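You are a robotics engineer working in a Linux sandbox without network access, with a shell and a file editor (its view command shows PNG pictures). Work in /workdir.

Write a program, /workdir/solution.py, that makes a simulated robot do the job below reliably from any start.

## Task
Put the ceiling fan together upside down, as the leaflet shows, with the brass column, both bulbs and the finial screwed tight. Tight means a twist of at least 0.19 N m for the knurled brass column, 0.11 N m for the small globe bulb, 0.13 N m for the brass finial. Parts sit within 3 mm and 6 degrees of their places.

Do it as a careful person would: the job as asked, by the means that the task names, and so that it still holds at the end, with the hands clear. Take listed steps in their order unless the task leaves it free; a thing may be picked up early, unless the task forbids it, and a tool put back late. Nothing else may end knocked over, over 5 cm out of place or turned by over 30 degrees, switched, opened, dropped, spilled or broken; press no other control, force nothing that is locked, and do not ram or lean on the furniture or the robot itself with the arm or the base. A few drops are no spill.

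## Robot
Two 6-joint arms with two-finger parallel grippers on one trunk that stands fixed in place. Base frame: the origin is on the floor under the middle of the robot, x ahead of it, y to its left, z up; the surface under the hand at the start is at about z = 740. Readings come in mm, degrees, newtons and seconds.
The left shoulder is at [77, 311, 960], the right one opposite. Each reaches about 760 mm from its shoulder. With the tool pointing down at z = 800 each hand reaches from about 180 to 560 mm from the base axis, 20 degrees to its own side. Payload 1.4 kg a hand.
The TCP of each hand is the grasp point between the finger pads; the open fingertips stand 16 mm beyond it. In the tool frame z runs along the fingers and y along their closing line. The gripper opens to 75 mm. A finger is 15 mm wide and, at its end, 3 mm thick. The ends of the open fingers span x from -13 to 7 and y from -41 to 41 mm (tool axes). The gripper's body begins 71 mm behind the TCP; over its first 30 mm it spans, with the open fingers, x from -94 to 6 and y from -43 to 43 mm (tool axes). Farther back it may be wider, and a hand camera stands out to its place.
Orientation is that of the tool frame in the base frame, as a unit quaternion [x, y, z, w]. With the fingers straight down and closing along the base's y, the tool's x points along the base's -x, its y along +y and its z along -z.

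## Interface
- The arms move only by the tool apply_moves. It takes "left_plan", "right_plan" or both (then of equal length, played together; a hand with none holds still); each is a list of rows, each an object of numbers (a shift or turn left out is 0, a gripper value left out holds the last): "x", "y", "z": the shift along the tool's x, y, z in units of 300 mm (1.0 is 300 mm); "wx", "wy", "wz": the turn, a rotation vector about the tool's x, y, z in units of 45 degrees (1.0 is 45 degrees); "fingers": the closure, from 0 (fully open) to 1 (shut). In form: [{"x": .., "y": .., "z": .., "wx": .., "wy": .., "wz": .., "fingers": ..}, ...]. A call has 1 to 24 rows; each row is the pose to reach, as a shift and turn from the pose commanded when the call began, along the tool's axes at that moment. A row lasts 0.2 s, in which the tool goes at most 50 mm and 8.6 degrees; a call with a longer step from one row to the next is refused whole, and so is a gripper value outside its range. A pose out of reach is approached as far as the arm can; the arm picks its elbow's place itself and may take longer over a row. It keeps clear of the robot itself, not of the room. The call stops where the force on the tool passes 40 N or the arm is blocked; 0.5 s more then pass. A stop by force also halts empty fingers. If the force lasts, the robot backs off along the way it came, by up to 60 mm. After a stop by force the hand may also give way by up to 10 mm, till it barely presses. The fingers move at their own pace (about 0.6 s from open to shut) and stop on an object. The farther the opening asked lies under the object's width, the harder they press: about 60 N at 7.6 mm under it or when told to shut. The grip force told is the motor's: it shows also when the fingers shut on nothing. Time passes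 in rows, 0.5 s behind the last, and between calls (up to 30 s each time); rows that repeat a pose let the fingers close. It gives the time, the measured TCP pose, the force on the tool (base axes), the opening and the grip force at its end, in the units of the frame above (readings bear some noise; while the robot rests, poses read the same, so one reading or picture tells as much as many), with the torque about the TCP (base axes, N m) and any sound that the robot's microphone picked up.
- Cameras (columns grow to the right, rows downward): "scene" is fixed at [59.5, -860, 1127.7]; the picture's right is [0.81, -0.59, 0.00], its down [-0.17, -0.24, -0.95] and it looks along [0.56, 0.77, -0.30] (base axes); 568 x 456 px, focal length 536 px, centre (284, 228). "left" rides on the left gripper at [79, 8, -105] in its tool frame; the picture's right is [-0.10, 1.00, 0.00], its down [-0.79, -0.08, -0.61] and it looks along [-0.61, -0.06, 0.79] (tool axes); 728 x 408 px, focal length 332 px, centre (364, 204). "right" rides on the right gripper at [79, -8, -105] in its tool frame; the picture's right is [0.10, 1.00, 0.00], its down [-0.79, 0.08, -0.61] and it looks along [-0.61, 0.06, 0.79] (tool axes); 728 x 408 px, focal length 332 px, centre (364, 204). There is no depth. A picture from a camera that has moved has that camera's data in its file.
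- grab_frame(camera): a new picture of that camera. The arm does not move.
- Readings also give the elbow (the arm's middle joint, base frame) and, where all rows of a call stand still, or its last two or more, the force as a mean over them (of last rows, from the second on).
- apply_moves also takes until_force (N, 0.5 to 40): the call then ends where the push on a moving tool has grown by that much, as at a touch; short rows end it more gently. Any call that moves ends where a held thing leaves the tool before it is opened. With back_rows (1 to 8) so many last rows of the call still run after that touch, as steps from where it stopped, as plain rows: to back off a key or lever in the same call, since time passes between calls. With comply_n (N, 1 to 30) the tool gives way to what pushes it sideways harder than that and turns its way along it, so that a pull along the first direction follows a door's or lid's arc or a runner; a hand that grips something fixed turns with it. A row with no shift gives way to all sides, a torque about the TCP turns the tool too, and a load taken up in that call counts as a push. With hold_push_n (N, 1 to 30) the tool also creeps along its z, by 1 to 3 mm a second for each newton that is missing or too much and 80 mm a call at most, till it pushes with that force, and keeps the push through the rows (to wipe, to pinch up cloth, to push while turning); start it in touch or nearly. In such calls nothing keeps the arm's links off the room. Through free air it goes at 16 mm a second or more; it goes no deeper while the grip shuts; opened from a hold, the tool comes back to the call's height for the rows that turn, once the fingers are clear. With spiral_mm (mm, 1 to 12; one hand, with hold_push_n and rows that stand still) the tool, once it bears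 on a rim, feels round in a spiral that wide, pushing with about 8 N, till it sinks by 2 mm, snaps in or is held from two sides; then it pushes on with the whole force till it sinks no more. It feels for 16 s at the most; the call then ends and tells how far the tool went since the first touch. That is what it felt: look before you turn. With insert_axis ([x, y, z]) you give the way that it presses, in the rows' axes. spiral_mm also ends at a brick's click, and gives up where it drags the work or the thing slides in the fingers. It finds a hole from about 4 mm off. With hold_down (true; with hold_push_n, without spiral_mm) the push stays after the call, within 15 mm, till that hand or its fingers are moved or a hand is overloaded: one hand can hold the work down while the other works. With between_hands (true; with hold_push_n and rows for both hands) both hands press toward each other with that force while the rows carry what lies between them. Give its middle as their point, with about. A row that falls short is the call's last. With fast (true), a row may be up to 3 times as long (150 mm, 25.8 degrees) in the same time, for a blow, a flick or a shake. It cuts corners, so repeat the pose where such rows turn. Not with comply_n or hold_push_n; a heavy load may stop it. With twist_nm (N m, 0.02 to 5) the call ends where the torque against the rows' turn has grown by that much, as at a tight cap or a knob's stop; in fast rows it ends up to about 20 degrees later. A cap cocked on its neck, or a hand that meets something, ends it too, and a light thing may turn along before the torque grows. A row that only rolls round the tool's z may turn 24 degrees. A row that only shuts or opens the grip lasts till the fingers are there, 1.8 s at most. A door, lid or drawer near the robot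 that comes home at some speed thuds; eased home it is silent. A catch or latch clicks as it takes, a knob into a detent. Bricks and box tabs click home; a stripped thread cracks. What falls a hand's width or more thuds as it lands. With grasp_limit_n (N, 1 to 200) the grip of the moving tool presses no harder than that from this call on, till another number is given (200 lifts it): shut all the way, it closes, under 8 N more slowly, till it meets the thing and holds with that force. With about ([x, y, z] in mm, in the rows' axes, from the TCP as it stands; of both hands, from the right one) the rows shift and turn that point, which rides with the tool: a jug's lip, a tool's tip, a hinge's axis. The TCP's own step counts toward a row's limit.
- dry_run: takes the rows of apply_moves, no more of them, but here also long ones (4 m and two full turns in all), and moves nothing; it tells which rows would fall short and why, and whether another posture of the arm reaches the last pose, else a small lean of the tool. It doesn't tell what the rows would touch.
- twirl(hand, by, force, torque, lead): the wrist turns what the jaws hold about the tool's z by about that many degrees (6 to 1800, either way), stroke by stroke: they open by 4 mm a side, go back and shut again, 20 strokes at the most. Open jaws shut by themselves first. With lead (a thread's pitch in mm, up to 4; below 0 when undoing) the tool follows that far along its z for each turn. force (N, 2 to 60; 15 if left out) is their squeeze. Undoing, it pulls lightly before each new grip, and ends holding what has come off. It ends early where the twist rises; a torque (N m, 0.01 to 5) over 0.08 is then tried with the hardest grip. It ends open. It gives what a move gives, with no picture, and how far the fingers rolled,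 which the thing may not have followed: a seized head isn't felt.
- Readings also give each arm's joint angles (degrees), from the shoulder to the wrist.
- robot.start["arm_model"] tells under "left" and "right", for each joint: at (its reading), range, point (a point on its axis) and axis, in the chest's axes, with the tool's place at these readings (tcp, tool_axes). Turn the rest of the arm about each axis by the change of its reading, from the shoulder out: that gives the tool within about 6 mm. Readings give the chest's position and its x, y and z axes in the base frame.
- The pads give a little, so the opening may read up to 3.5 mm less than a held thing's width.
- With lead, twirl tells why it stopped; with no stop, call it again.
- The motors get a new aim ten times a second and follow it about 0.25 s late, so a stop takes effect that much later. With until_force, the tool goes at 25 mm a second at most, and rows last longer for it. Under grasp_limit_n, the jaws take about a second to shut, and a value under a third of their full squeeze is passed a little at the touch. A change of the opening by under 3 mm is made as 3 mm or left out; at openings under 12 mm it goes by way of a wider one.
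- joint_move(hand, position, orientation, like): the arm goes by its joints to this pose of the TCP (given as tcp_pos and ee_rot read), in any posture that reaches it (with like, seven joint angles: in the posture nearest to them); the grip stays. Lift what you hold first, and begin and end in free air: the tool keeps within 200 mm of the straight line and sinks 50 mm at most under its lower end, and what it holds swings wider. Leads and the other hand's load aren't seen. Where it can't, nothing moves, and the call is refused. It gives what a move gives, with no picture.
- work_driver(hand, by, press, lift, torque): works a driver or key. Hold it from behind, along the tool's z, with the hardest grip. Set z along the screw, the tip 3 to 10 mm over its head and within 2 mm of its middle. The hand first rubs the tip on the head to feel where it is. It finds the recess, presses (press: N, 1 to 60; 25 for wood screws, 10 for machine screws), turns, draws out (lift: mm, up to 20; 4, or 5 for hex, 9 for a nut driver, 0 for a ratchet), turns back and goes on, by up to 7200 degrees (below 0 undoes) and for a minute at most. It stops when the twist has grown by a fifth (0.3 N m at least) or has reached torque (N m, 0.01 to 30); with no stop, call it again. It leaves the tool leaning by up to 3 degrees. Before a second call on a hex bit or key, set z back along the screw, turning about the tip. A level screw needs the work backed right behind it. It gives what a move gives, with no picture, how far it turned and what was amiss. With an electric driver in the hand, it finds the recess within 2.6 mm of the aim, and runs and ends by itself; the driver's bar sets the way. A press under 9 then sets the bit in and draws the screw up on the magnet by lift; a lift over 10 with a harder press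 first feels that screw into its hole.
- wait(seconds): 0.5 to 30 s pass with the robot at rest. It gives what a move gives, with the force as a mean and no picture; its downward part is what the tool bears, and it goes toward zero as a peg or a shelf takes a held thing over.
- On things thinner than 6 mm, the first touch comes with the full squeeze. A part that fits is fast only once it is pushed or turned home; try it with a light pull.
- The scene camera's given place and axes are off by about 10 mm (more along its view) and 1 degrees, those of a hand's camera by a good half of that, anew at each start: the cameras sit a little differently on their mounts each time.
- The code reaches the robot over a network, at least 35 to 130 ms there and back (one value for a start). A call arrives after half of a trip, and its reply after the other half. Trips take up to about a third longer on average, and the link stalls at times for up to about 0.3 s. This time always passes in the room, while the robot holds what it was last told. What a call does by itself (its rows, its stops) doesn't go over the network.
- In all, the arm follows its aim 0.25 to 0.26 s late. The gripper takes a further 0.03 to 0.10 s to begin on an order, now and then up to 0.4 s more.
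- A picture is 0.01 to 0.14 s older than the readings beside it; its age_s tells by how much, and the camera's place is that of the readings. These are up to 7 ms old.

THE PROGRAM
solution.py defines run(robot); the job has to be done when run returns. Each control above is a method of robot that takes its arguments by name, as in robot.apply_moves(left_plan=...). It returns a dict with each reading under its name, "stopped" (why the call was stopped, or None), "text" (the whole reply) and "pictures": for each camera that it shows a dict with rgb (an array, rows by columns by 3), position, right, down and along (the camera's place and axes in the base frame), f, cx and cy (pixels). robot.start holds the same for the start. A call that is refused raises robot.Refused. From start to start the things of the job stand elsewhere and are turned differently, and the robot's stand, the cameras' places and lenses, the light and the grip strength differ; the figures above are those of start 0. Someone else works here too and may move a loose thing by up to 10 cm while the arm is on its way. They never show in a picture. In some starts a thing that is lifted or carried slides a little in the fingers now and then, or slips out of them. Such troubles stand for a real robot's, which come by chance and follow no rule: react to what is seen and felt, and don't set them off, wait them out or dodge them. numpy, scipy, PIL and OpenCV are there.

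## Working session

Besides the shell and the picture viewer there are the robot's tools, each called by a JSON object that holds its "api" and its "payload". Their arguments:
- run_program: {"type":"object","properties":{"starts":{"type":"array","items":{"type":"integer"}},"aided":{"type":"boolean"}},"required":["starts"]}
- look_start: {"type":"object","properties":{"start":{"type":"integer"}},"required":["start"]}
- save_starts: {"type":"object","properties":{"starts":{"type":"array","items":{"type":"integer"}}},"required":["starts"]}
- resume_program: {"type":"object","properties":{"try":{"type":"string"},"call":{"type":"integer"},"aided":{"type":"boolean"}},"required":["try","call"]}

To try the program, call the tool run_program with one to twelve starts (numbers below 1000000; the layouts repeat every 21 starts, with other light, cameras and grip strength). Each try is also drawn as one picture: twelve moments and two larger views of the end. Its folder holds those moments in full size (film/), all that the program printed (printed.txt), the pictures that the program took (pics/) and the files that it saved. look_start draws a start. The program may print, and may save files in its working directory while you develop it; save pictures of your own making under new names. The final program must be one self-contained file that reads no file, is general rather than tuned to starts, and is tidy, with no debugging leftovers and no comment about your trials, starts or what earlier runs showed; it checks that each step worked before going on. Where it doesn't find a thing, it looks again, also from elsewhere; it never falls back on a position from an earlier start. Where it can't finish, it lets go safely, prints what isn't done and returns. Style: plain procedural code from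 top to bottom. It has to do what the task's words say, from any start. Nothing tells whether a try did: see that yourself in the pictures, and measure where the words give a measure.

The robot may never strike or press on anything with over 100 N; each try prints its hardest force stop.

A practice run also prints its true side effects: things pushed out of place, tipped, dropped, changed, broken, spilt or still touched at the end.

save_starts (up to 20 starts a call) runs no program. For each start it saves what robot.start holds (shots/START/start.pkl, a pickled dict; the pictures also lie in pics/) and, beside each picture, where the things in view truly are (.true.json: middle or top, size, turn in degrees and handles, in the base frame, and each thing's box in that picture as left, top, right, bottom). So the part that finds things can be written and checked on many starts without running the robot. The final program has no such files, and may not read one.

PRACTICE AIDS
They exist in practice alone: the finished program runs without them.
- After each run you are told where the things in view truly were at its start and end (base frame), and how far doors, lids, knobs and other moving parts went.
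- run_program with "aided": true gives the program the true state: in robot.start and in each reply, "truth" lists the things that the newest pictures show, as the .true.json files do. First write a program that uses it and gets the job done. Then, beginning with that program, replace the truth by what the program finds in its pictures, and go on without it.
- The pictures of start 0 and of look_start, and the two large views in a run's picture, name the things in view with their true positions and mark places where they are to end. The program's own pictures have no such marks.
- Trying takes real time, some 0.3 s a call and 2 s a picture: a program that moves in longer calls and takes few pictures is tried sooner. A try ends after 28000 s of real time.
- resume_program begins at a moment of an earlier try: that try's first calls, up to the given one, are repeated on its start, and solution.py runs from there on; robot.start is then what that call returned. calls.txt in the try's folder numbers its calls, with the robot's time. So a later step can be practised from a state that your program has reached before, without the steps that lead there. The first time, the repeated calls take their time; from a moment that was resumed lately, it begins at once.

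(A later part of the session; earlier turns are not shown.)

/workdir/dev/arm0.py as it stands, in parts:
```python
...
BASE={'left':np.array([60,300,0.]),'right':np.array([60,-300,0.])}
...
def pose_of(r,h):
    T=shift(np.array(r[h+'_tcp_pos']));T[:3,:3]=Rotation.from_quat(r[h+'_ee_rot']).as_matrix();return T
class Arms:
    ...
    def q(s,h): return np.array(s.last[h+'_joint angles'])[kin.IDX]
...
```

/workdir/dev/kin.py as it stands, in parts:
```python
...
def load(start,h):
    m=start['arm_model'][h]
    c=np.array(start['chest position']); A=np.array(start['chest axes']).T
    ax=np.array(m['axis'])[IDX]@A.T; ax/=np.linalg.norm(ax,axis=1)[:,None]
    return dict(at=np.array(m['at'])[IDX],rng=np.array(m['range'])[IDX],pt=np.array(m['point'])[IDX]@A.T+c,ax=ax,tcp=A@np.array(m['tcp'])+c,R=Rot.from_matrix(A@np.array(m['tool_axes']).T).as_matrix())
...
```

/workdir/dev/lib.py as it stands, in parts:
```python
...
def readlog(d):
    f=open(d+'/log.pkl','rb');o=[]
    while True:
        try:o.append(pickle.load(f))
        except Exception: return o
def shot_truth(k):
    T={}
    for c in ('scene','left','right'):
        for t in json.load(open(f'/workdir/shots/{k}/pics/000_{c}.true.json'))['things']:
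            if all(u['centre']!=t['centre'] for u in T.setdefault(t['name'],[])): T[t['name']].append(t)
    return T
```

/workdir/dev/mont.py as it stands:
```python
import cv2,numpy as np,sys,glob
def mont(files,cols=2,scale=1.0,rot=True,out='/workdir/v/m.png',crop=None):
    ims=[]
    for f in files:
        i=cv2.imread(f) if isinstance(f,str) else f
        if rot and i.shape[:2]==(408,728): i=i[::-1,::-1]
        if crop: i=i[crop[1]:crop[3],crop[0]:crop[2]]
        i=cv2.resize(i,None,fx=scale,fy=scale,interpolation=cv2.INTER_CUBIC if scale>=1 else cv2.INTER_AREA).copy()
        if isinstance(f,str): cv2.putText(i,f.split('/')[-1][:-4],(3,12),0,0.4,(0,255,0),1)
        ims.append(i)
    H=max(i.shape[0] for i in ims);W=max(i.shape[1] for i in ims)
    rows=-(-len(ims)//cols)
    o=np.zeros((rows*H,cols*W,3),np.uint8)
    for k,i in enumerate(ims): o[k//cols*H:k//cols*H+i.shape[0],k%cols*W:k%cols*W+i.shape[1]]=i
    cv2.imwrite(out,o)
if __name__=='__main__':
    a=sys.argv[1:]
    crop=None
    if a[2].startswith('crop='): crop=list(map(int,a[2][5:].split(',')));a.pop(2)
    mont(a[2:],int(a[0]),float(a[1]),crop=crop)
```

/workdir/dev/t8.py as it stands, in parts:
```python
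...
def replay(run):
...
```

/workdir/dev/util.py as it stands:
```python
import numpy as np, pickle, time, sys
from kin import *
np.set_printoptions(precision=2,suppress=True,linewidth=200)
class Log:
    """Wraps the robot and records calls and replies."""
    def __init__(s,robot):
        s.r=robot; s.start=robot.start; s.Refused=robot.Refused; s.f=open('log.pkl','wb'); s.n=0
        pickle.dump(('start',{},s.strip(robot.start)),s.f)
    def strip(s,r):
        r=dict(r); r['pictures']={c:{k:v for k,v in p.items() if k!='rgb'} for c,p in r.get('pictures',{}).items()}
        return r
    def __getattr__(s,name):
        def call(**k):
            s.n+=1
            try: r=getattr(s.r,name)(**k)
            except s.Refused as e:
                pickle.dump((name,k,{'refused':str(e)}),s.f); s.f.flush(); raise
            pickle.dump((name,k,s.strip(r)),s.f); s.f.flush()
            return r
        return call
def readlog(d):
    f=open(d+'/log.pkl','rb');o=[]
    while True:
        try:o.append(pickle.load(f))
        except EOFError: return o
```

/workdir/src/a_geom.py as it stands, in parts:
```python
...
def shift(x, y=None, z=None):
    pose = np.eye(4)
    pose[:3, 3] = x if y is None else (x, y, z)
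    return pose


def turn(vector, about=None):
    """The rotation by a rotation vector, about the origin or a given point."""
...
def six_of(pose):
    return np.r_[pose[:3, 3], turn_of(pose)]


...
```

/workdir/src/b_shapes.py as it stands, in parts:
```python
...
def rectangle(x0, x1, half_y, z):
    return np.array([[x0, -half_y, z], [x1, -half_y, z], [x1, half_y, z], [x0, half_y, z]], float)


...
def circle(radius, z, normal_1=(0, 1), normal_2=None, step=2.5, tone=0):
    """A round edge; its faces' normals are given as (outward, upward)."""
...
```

View /workdir/v/m.png

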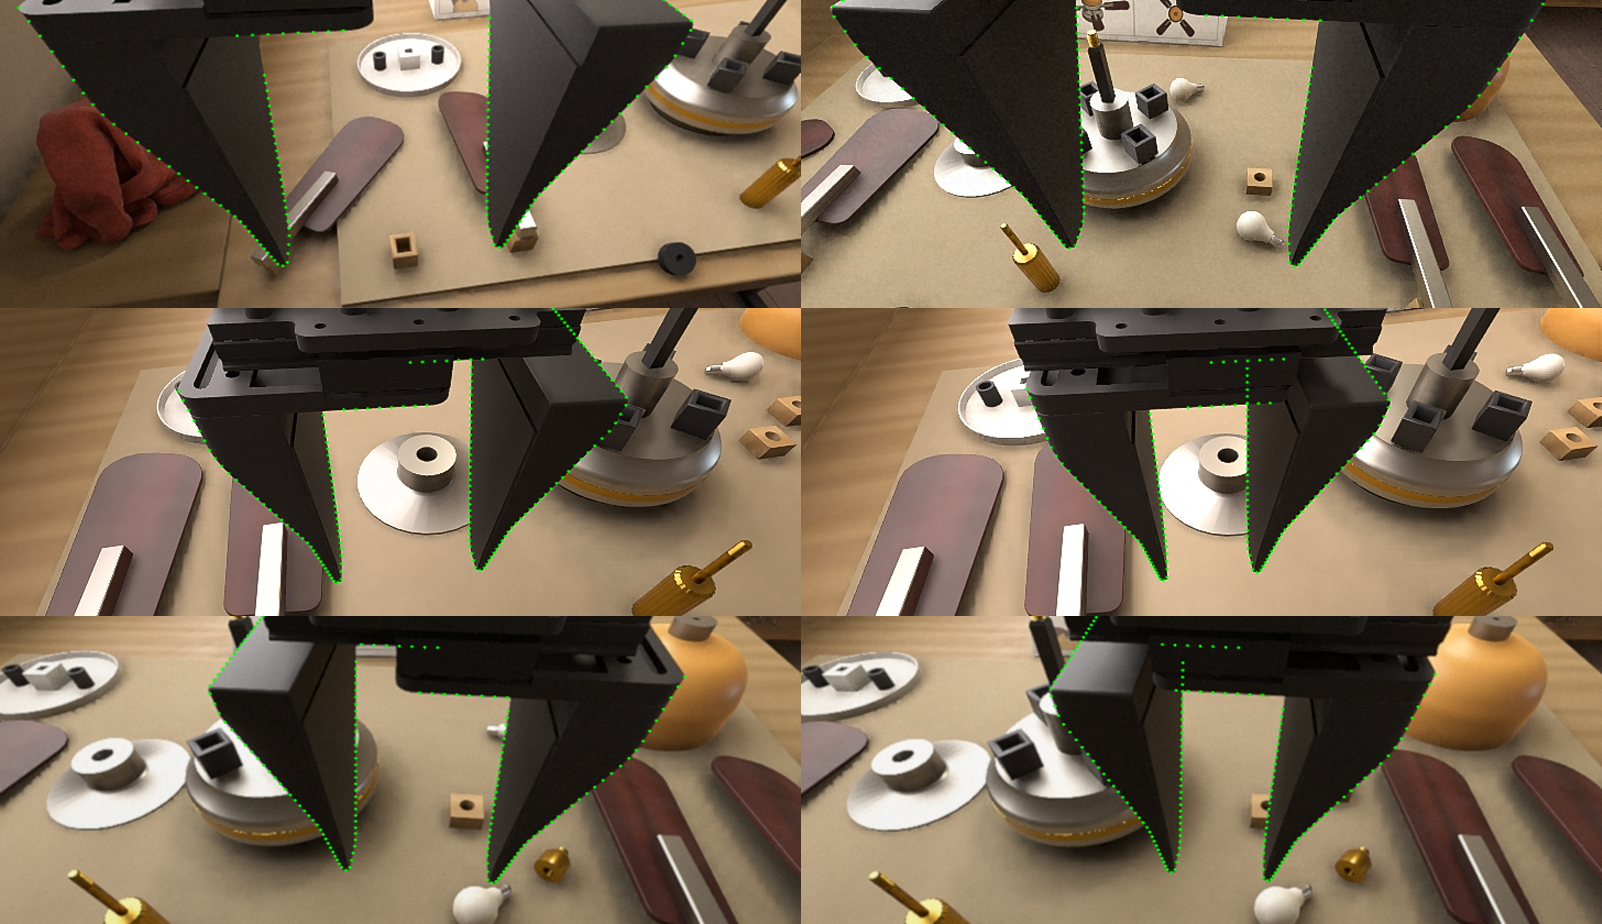

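```bash
cd /workdir/dev && cat >> lib.py <<'E'
def plot(panels,cols=3,W=420,H=300,out='/workdir/v/m.png'):
    """panels: list of (title,[(x,y,bgr,line)])"""
    ims=[]
    for title,series in panels:
        im=np.full((H,W,3),255,np.uint8);xs=np.concatenate([s[0] for s in series]);ys=np.concatenate([s[1] for s in series])
        lo=np.array([xs.min(),ys.min()]);hi=np.array([xs.max(),ys.max()]);sp=(hi-lo)+1e-9;lo=lo-.05*sp;sp=sp*1.1
        f=lambda x,y:(int((x-lo[0])/sp[0]*(W-1)),int(H-1-(y-lo[1])/sp[1]*(H-1)))
        for a in (0,1):
            st=10**np.floor(np.log10(sp[a]/3));st*=1 if sp[a]/st<9 else 2 if sp[a]/st<18 else 5
            for v in np.arange(np.ceil(lo[a]/st),(lo[a]+sp[a])/st)*st:
                p=f(v,v);c=(150,)*3 if abs(v)<1e-9 else (225,)*3
                cv2.line(im,(p[0],0) if a==0 else (0,p[1]),(p[0],H) if a==0 else (W,p[1]),c);cv2.putText(im,'%g'%round(v,6),(p[0]+2,H-3) if a==0 else (2,p[1]-2),0,.35,(0,0,0))
        for x,y,c,line in series:
            P=[f(a,b) for a,b in zip(x,y)]
            for p in P: cv2.circle(im,p,2,c,-1)
            if line: cv2.polylines(im,[np.array(P)],False,c)
        cv2.putText(im,title,(40,14),0,.5,(0,0,0));cv2.rectangle(im,(0,0),(W-1,H-1),(0,0,0));ims.append(im)
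    mont(ims,cols,1,out=out)
COL=[(0,0,255),(255,0,0),(0,160,0),(0,0,0),(200,0,200),(0,160,200)]
E
sed -i '/^if __name__/,$d' t8.py; cat >> t8.py <<'E'
if __name__=='__main__':
  pan=[('J%d tau vs lag'%(j+1),[]) for j in range(6)]
  for run,c in zip(('008_start0','009_start7','006_start1','007_start9'),COL):
    o=[d for d in replay(run) if d[0]!='joint_move' and d[6]<.5];L=np.array([d[3] for d in o]);T=np.array([d[4] for d in o])
    for j in range(6): pan[j][1].append((L[:,j],T[:,j],c,c==COL[0]))
  plot(pan)
E
python t8.py
```

```text
(no output)
```

View /workdir/v/m.png

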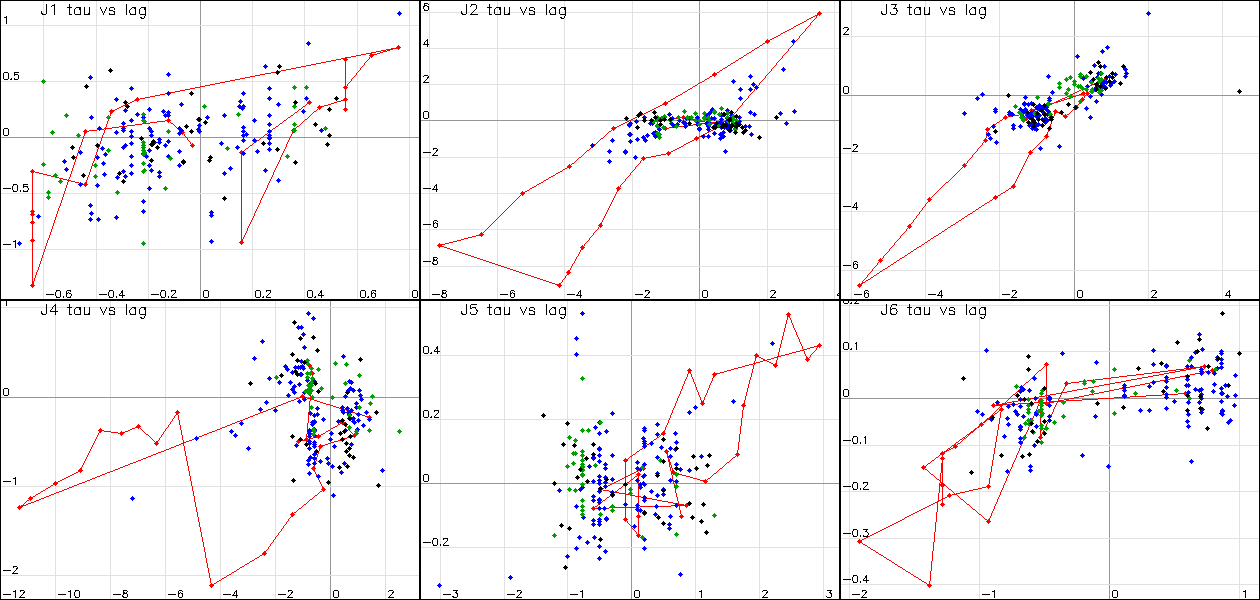

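```bash
cd /workdir/dev
python - <<'E'
from lib import *
G,W,free,P=pickle.load(open('ba2.pkl','rb'));print({k:round(float(v),1) for k,v in G.items()})
for k,(n,T) in W.items(): print(k,six_of(T))
ims=[]
for n,c in (('103_left',(290,220,420,330)),('106_left',(330,210,460,320)),('110_left',(300,220,430,330)),('149_right',(340,280,470,390)),('134_left',(330,330,460,408)),('184_right',(330,298,460,408))):
    i=cv2.imread(f'../runs/009_start7/pics/{n}.png')[::-1,::-1];ims.append(i[c[1]:c[3],c[0]:c[2]])
i=cv2.imread('../shots/0/pics/000_left.png')[::-1,::-1];ims.append(i[180:290,300:430])
i=cv2.imread('../runs/009_start7/pics/250_left.png')[::-1,::-1];ims.append(i[80:260,260:480][::1,::1].copy()[:110,:130])
i=cv2.imread('../runs/008_start0/pics/009_right.png')[::-1,::-1];ims.append(i[55:165,280:410])
mont(ims,3,3.6)
E
```

```text
{'plate_r': 70.1, 'plate_z': 61.9, 'band_r': 86.2, 'band0': 29.0, 'band1': 36.7, 'base_r': 66.5, 'collar_r': 20.0, 'collar_z': 100.6, 'sock_in': 38.3, 'sock_out': 65.7, 'sock_w': 12.7, 'sock_z': 85.5, 'mouth_l': 9.2, 'mouth_w': 7.8, 'hole_l': 8.0, 'hole_w': 6.0, 'sp_w': 5.9, 'sp_z': 157.6, 'sp_top': 160.0, 'stud_r': 4.4, 'cov_r': 67.9, 'cov_e': 2.8, 'cov_r1': 28.4, 'cov_z1': 10.8, 'cov_hr': 27.0, 'cov_hole': 9.5, 'pan_r': 83.4, 'pan_ri': 81.0, 'pan_rz': 11.2, 'pan_r0': 83.2, 'pan_f': 3.0, 'hub_w': 16.2, 'hub_z': 25.9, 'hub_hole': 6.1, 'ls_x': 47.1, 'ls_r': 10.2, 'ls_z': 24.9, 'ls_ri': 7.4, 'col_r': 12.0, 'col_z': 56.0, 'rod_r': 2.7, 'wash_hole': 4.1, 'knob_r': 18.8, 'knob_z': 89.9, 'knob_hole': 3.2, 'sh0': 77.8, 'sh1': 77.9, 'sh2': 77.3, 'sh3': 70.8, 'sh4': 57.2, 'sh5': 31.1, 'st_x': -200.3, 'st_l': 13.9, 'st_w': 12.5, 'st_z': 24.4, 'b1x': -40.1, 'b1y': -170.0, 'b2x': -0.1, 'b2y': -235.0, 'b_w': 14.8, 'b_z': 15.8, 'b_r': 6.6, 'bar0': -9.6, 'bar1':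 126.6, 'bar_w': 8.7, 'bar_z': 12.3, 'bl0': 52.6, 'bl1': 257.1, 'blw0': 34.4, 'blw1': 44.6, 'blr0': 10.7, 'blr1': 34.6, 'blt': 3.8, 'blp': 11.6, 'blz': -0.9, 'stud_z': 171.9, 'col_top': 100.9, 'cov_top': 33.8, 'sh_top': 104.1, 'wash_r': 17.0, 'wash_z': 8.8, 'fin_r': 11.8, 'globe_r': 16.0, 'hub_l': 15.9, 'fin_z1': 14.8, 'fin_z2': 22.6, 'fin_r2': 4.5, 'fin_hole': 4.2, 'cap_r': 5.3, 'cap_z': 11.0, 'globe_z': 38.6, 'neck_r': 6.9, 'neck_z': 18.3}
motor [565. -50. 749.   0.   0.   0.]
cover [565. 135. 749.   0.   0.   0.]
pan [740. 340. 749.   0.   0.  90.]
column [395.  -5. 749.   0.   0.   0.]
shade [ 740. -440.  749.    0.    0.    0.]
board [585. -50. 749.   0.   0.   0.]
p400 [383.46 399.5  774.28  -0.66   2.81   0.14]
p275 [383.49 274.91 774.64  -0.82   2.88   0.08]
p-375 [ 383.16 -375.2   774.87   -1.01    2.93    0.09]
p-500 [ 383.21 -500.19  774.78   -1.17    2.86    0.07]
w9 [342.84 -78.11 749.01   0.     0.    -0.  ]
w7 [346.82  53.2  749.    -0.    -0.     0.  ]
b9 [ 422.14 -105.1   753.92   52.86   60.48  -68.79]
b7 [ 465.9  -252.15  754.09  -83.49   36.34  108.95]
f9 [ 351.68 -196.37  761.     30.34   86.5   -30.23]
f7 [ 480.87 -283.6   761.12   27.48   86.72  -27.65]
```

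View /workdir/v/m.png

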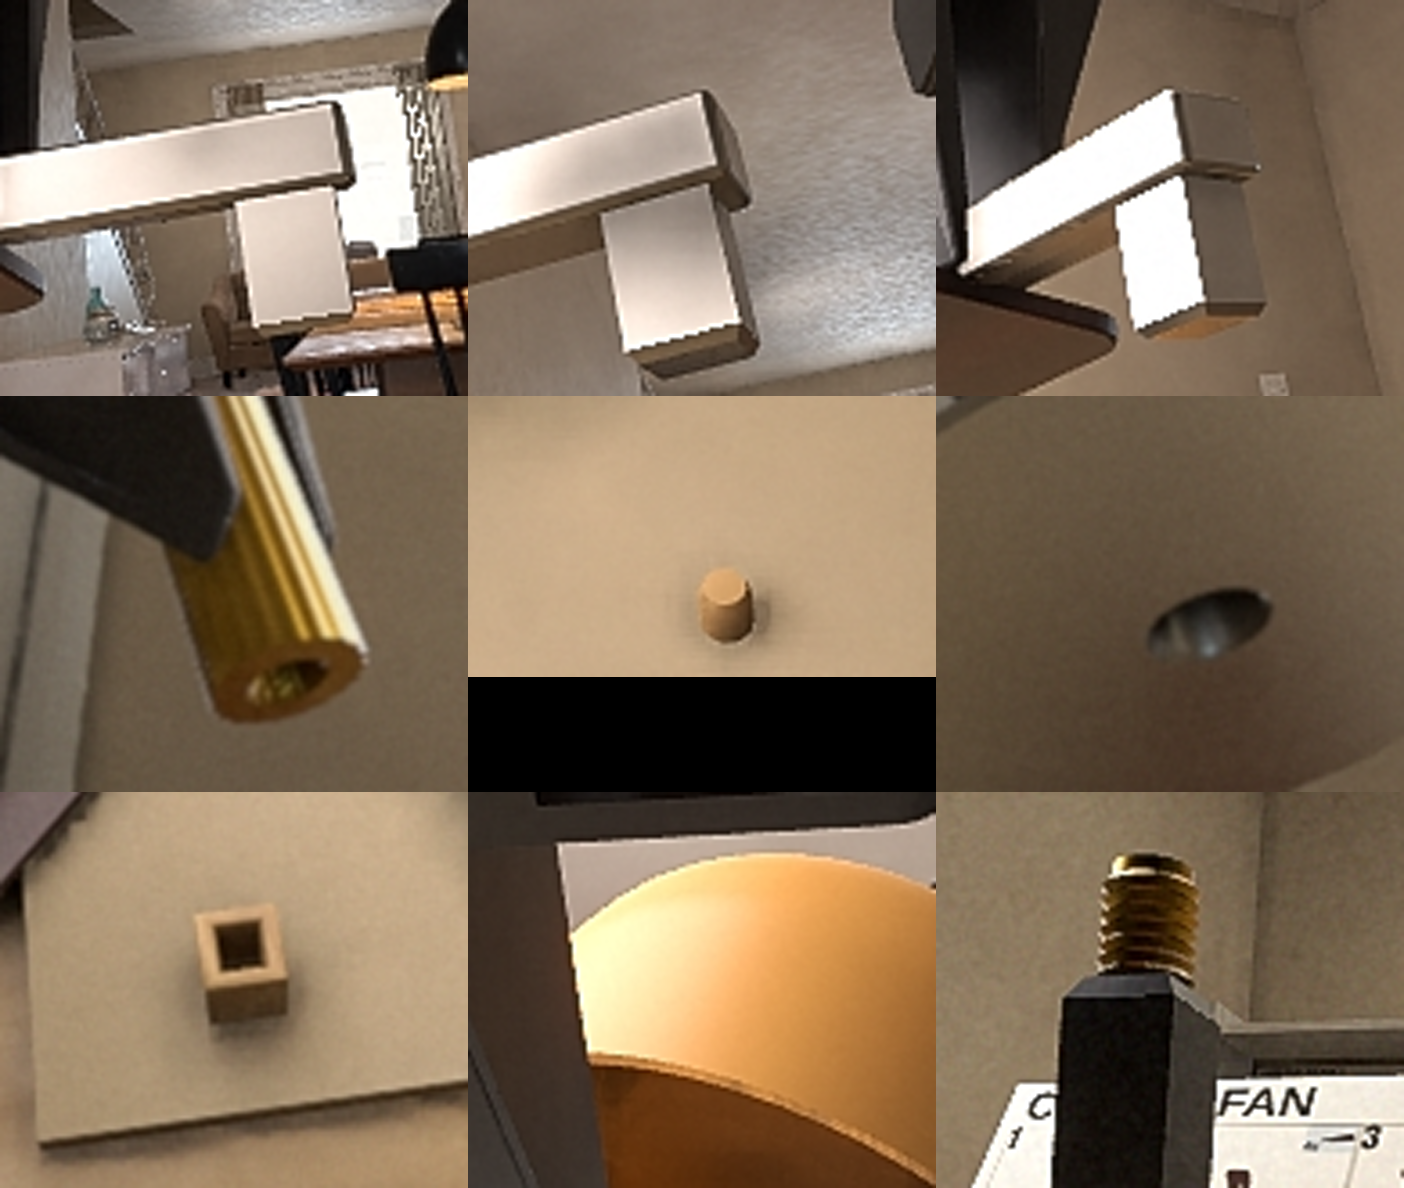

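```bash
cd /workdir/dev && cat > t9.py <<'E'
from arm0 import *
from scipy.optimize import least_squares
def fk(c,b,q):
    return shift(b)@turn(Z*q[0])@shift(c[0],0,0)@turn(Y*q[1])@shift(0,0,c[1])@turn(Y*q[2])@shift(c[2],0,c[3])@turn(Y*q[3])@shift(0,0,c[4])@turn(X*(q[4]-90))@turn(Z*q[5])@shift(c[5],c[7],c[6])
for run in ('007_start9','009_start7'):
  log=readlog('/workdir/runs/'+run)
  for h in BASE:
    D=[(np.array(r[h+'_joint angles'])[kin.IDX],pose_of(r,h)) for n,k,r in log if h+'_tcp_pos' in r]
    def res(x): return np.concatenate([six_of(inv(fk(x[:8],x[8:],q))@T) for q,T in D])
    s=least_squares(res,[20,264,-60,245,74,44,166,0,60,BASE[h][1],960]);print(h,s.x,s.fun.reshape(-1,6).std(0),s.fun.reshape(-1,6).mean(0),log[0][2]['chest position'],log[0][2]['arm_model'][h]['point'][:2])
for k in range(0,40,3):
    T=shot_truth(k);s=pickle.load(open(f'../shots/{k}/start.pkl','rb'));print(k,T['ceiling fan motor'][0]['foot_top_z'],[(t['centre'],t['size']) for t in T.get('red t-shirt',[])],s['chest position'],s['left_tcp_pos'],s['right_tcp_pos'],s['pictures']['scene']['position'],s['pictures']['scene']['f'],s['pictures']['left']['f'],s['pictures']['right']['f'])
E
python t9.py
```

```text
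left [-719.32  226.22 -101.37  178.98   95.66   37.43   19.17  120.02  873.19  175.72  820.96] [36.59 47.12 26.61 21.68  0.07 26.63] [ 0.   -0.   -0.    7.47  0.01  9.18] [0.1, 0.0, 960.0] [[60.0, 300.0, -40.9], [76.9, 289.3, 0.0]]
right [  20.21  263.99  -59.95  245.03   74.07   43.92  166.25   -0.05   59.71 -300.02  960.08] [0.25 0.22 0.21 0.06 0.06 0.07] [-0.    0.    0.    0.01 -0.   -0.  ] [0.1, 0.0, 960.0] [[60.0, -300.0, -40.9], [75.6, -312.5, 0.0]]
left [-810.09  258.87   30.4   337.9   255.85   48.85   23.59  147.4   810.45  141.08 1117.53] [19.   38.57 21.47 55.19  0.08 28.67] [-0.    0.    0.   46.57  0.   26.39] [-0.1, 0.1, 960.0] [[60.0, 300.0, -40.9], [77.9, 309.0, 0.0]]
right [  20.16  264.01  -59.97  244.91   74.42   43.95  165.97    0.09   59.91 -300.04  960.09] [0.24 0.21 0.2  0.05 0.07 0.06] [-0.   -0.   -0.    0.01 -0.01  0.02] [-0.1, 0.1, 960.0] [[60.0, -300.0, -40.9], [79.4, -295.3, 0.0]]
0 [749.0, 921.0] [] [0.1, -0.0, 960.0] [263.3, 466.8, 991.4] [311.4, -119.1, 994.2] [  59.5 -860.  1127.7] 536.5 332.2 332.2
3 [749.0, 921.0] [] [-0.1, -0.0, 959.9] [278.0, 434.8, 991.4] [240.4, -485.9, 994.1] [ -302.4 -1128.5  1225.2] 626.4 332.2 332.2
6 [749.0, 921.0] [] [0.1, 0.1, 959.9] [257.9, 92.3, 1014.2] [289.8, -164.9, 1020.2] [ 184.6 -975.3 1092.7] 562.1 332.2 332.2
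9 [749.0, 921.0] [] [0.1, 0.0, 960.0] [312.5, 111.0, 995.9] [243.5, -483.5, 991.4] [  273.5 -1023.5  1183.3] 559.0 332.2 332.2
12 [749.0, 921.0] [] [-0.0, 0.1, 959.8] [300.6, 145.0, 994.5] [304.2, -148.0, 999.7] [  79.  -917.1 1219. ] 560.9 332.2 332.2
15 [749.0, 921.0] [] [-0.0, -0.0, 959.9] [262.8, 458.0, 990.7] [261.1, -464.4, 991.4] [  -94.6 -1155.1  1445.5] 626.4 332.2 332.2
18 [749.0, 921.0] [] [-0.0, -0.2, 959.9] [278.5, 437.7, 991.4] [287.6, -167.7, 993.6] [ -22.7 -917.2 1149.7] 572.6 332.2 332.2
21 [749.0, 921.0] [] [-0.1, 0.0, 960.0] [262.6, 465.9, 1014.8] [312.9, -115.5, 994.0] [ -70.6 -781.5 1134.6] 447.8 332.2 332.2
24 [749.0, 921.0] [] [0.1, -0.1, 960.0] [254.7, 94.8, 1016.6] [242.0, -487.2, 992.8] [ -242.1 -1107.3  1412.3] 626.4 332.2 332.2
27 [749.0, 921.0] [] [0.1, -0.1, 959.9] [308.8, 125.7, 994.6] [258.1, -467.9, 990.5] [ 404.3 -980.6 1239. ] 549.9 332.2 332.2
30 [749.0, 921.0] [] [-0.1, -0.1, 960.1] [277.7, 438.3, 993.0] [243.6, -483.4, 991.6] [-206.4 -721.6 1257.9] 477.9 332.2 332.2
33 [749.0, 921.0] [] [0.1, 0.1, 960.0] [309.8, 126.8, 994.7] [290.9, -159.0, 994.5] [ 280.6 -991.1 1160.5] 563.9 332.2 332.2
36 [749.0, 921.0] [] [0.0, 0.0, 960.0] [297.0, 152.1, 995.3] [259.3, -462.7, 990.2] [  -38.3 -1592.   1554.2] 626.4 332.2 332.2
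39 [749.0, 921.0] [] [-0.0, 0.0, 960.0] [279.1, 438.4, 991.8] [243.8, -486.8, 1019.3] [ 276.1 -990.  1322.9] 516.8 332.2 332.2
```

```bash
cd /workdir && ls -la . src dev runs v | head -100
```

```text
.:
total 44
drwxr-xr-x  9 agent agent 4096 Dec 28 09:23 .
drwxr-xr-x 22 root  root  4096 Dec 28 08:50 ..
drwxr-xr-x  3 agent agent 4096 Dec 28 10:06 dev
drwxr-xr-x  2 agent agent 4096 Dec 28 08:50 pics
drwxr-xr-x 13 agent agent 4096 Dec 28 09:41 runs
drwxr-xr-x 42 agent agent 4096 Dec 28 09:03 shots
-rw-r--r--  1 agent agent 2763 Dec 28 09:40 solution.py
drwxr-xr-x  2 agent agent 4096 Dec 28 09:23 src
drwxr-xr-x  3 agent agent 4096 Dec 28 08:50 start0
drwxr-xr-x  2 agent agent 4096 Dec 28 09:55 v

dev:
total 2564
drwxr-xr-x 3 agent agent    4096 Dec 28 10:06 .
drwxr-xr-x 9 agent agent    4096 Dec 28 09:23 ..
drwxr-xr-x 2 agent agent    4096 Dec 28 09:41 __pycache__
-rw-r--r-- 1 agent agent    3366 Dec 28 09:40 arm0.py
-rw-r--r-- 1 agent agent   44793 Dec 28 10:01 arm1.pkl
-rw-r--r-- 1 agent agent    3386 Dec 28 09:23 ba.py
-rw-r--r-- 1 agent agent 1221620 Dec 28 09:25 ba1.pkl
-rw-r--r-- 1 agent agent 1223299 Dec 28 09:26 ba2.pkl
-rw-r--r-- 1 agent agent    1567 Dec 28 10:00 fing.py
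-rw-r--r-- 1 agent agent     900 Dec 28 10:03 fing0.pkl
-rw-r--r-- 1 agent agent   18855 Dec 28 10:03 fing1.pkl
-rw-r--r-- 1 agent agent    2579 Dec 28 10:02 fing2.py
-rw-r--r-- 1 agent agent   14221 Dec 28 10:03 fing3.pkl
-rw-r--r-- 1 agent agent    2734 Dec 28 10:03 fing3.py
-rw-r--r-- 1 agent agent    2284 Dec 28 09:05 kin.py
-rw-r--r-- 1 agent agent    2644 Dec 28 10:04 lib.py
-rw-r--r-- 1 agent agent    3695 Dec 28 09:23 models0.py
-rw-r--r-- 1 agent agent     977 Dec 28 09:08 mont.py
-rw-r--r-- 1 agent agent     695 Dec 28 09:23 t1.py
-rw-r--r-- 1 agent agent    1756 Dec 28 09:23 t2.py
-rw-r--r-- 1 agent agent    2030 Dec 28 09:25 t3.py
-rw-r--r-- 1 agent agent    2495 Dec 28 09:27 t4.py
-rw-r--r-- 1 agent agent    1586 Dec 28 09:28 t5.py
-rw-r--r-- 1 agent agent     796 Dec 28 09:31 t6.py
-rw-r--r-- 1 agent agent    1370 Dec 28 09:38 t7.py
-rw-r--r-- 1 agent agent    1440 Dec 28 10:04 t8.py
-rw-r--r-- 1 agent agent    1134 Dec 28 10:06 t9.py
-rw-r--r-- 1 agent agent     991 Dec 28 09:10 util.py

runs:
total 52
drwxr-xr-x 13 agent agent 4096 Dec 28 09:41 .
drwxr-xr-x  9 agent agent 4096 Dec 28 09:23 ..
drwxr-xr-x  3 agent agent 4096 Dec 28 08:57 002_start1
drwxr-xr-x  4 agent agent 4096 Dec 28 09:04 004_start0
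drwxr-xr-x  4 agent agent 4096 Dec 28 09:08 005_start0
drwxr-xr-x  4 agent agent 4096 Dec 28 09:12 006_start1
drwxr-xr-x  4 agent agent 4096 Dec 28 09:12 006_start2
drwxr-xr-x  4 agent agent 4096 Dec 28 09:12 006_start3
drwxr-xr-x  4 agent agent 4096 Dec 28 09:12 006_start4
drwxr-xr-x  4 agent agent 4096 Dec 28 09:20 007_start7
drwxr-xr-x  4 agent agent 4096 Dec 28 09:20 007_start9
drwxr-xr-x  4 agent agent 4096 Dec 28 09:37 008_start0
drwxr-xr-x  4 agent agent 4096 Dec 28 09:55 009_start7

src:
total 28
drwxr-xr-x 2 agent agent 4096 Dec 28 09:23 .
drwxr-xr-x 9 agent agent 4096 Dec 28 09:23 ..
-rw-r--r-- 1 agent agent 1846 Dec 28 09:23 a_geom.py
-rw-r--r-- 1 agent agent 6665 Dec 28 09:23 b_shapes.py
-rw-r--r-- 1 agent agent 7148 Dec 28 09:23 d_edges.py

v:
total 10764
drwxr-xr-x 2 agent agent    4096 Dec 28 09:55 .
drwxr-xr-x 9 agent agent    4096 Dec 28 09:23 ..
-rw-r--r-- 1 agent agent 3517578 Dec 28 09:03 a.png
-rw-r--r-- 1 agent agent 2295262 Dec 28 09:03 b.png
-rw-r--r-- 1 agent agent 1531858 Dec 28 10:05 m.png
-rw-r--r-- 1 agent agent 3663554 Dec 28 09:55 m2.png
```

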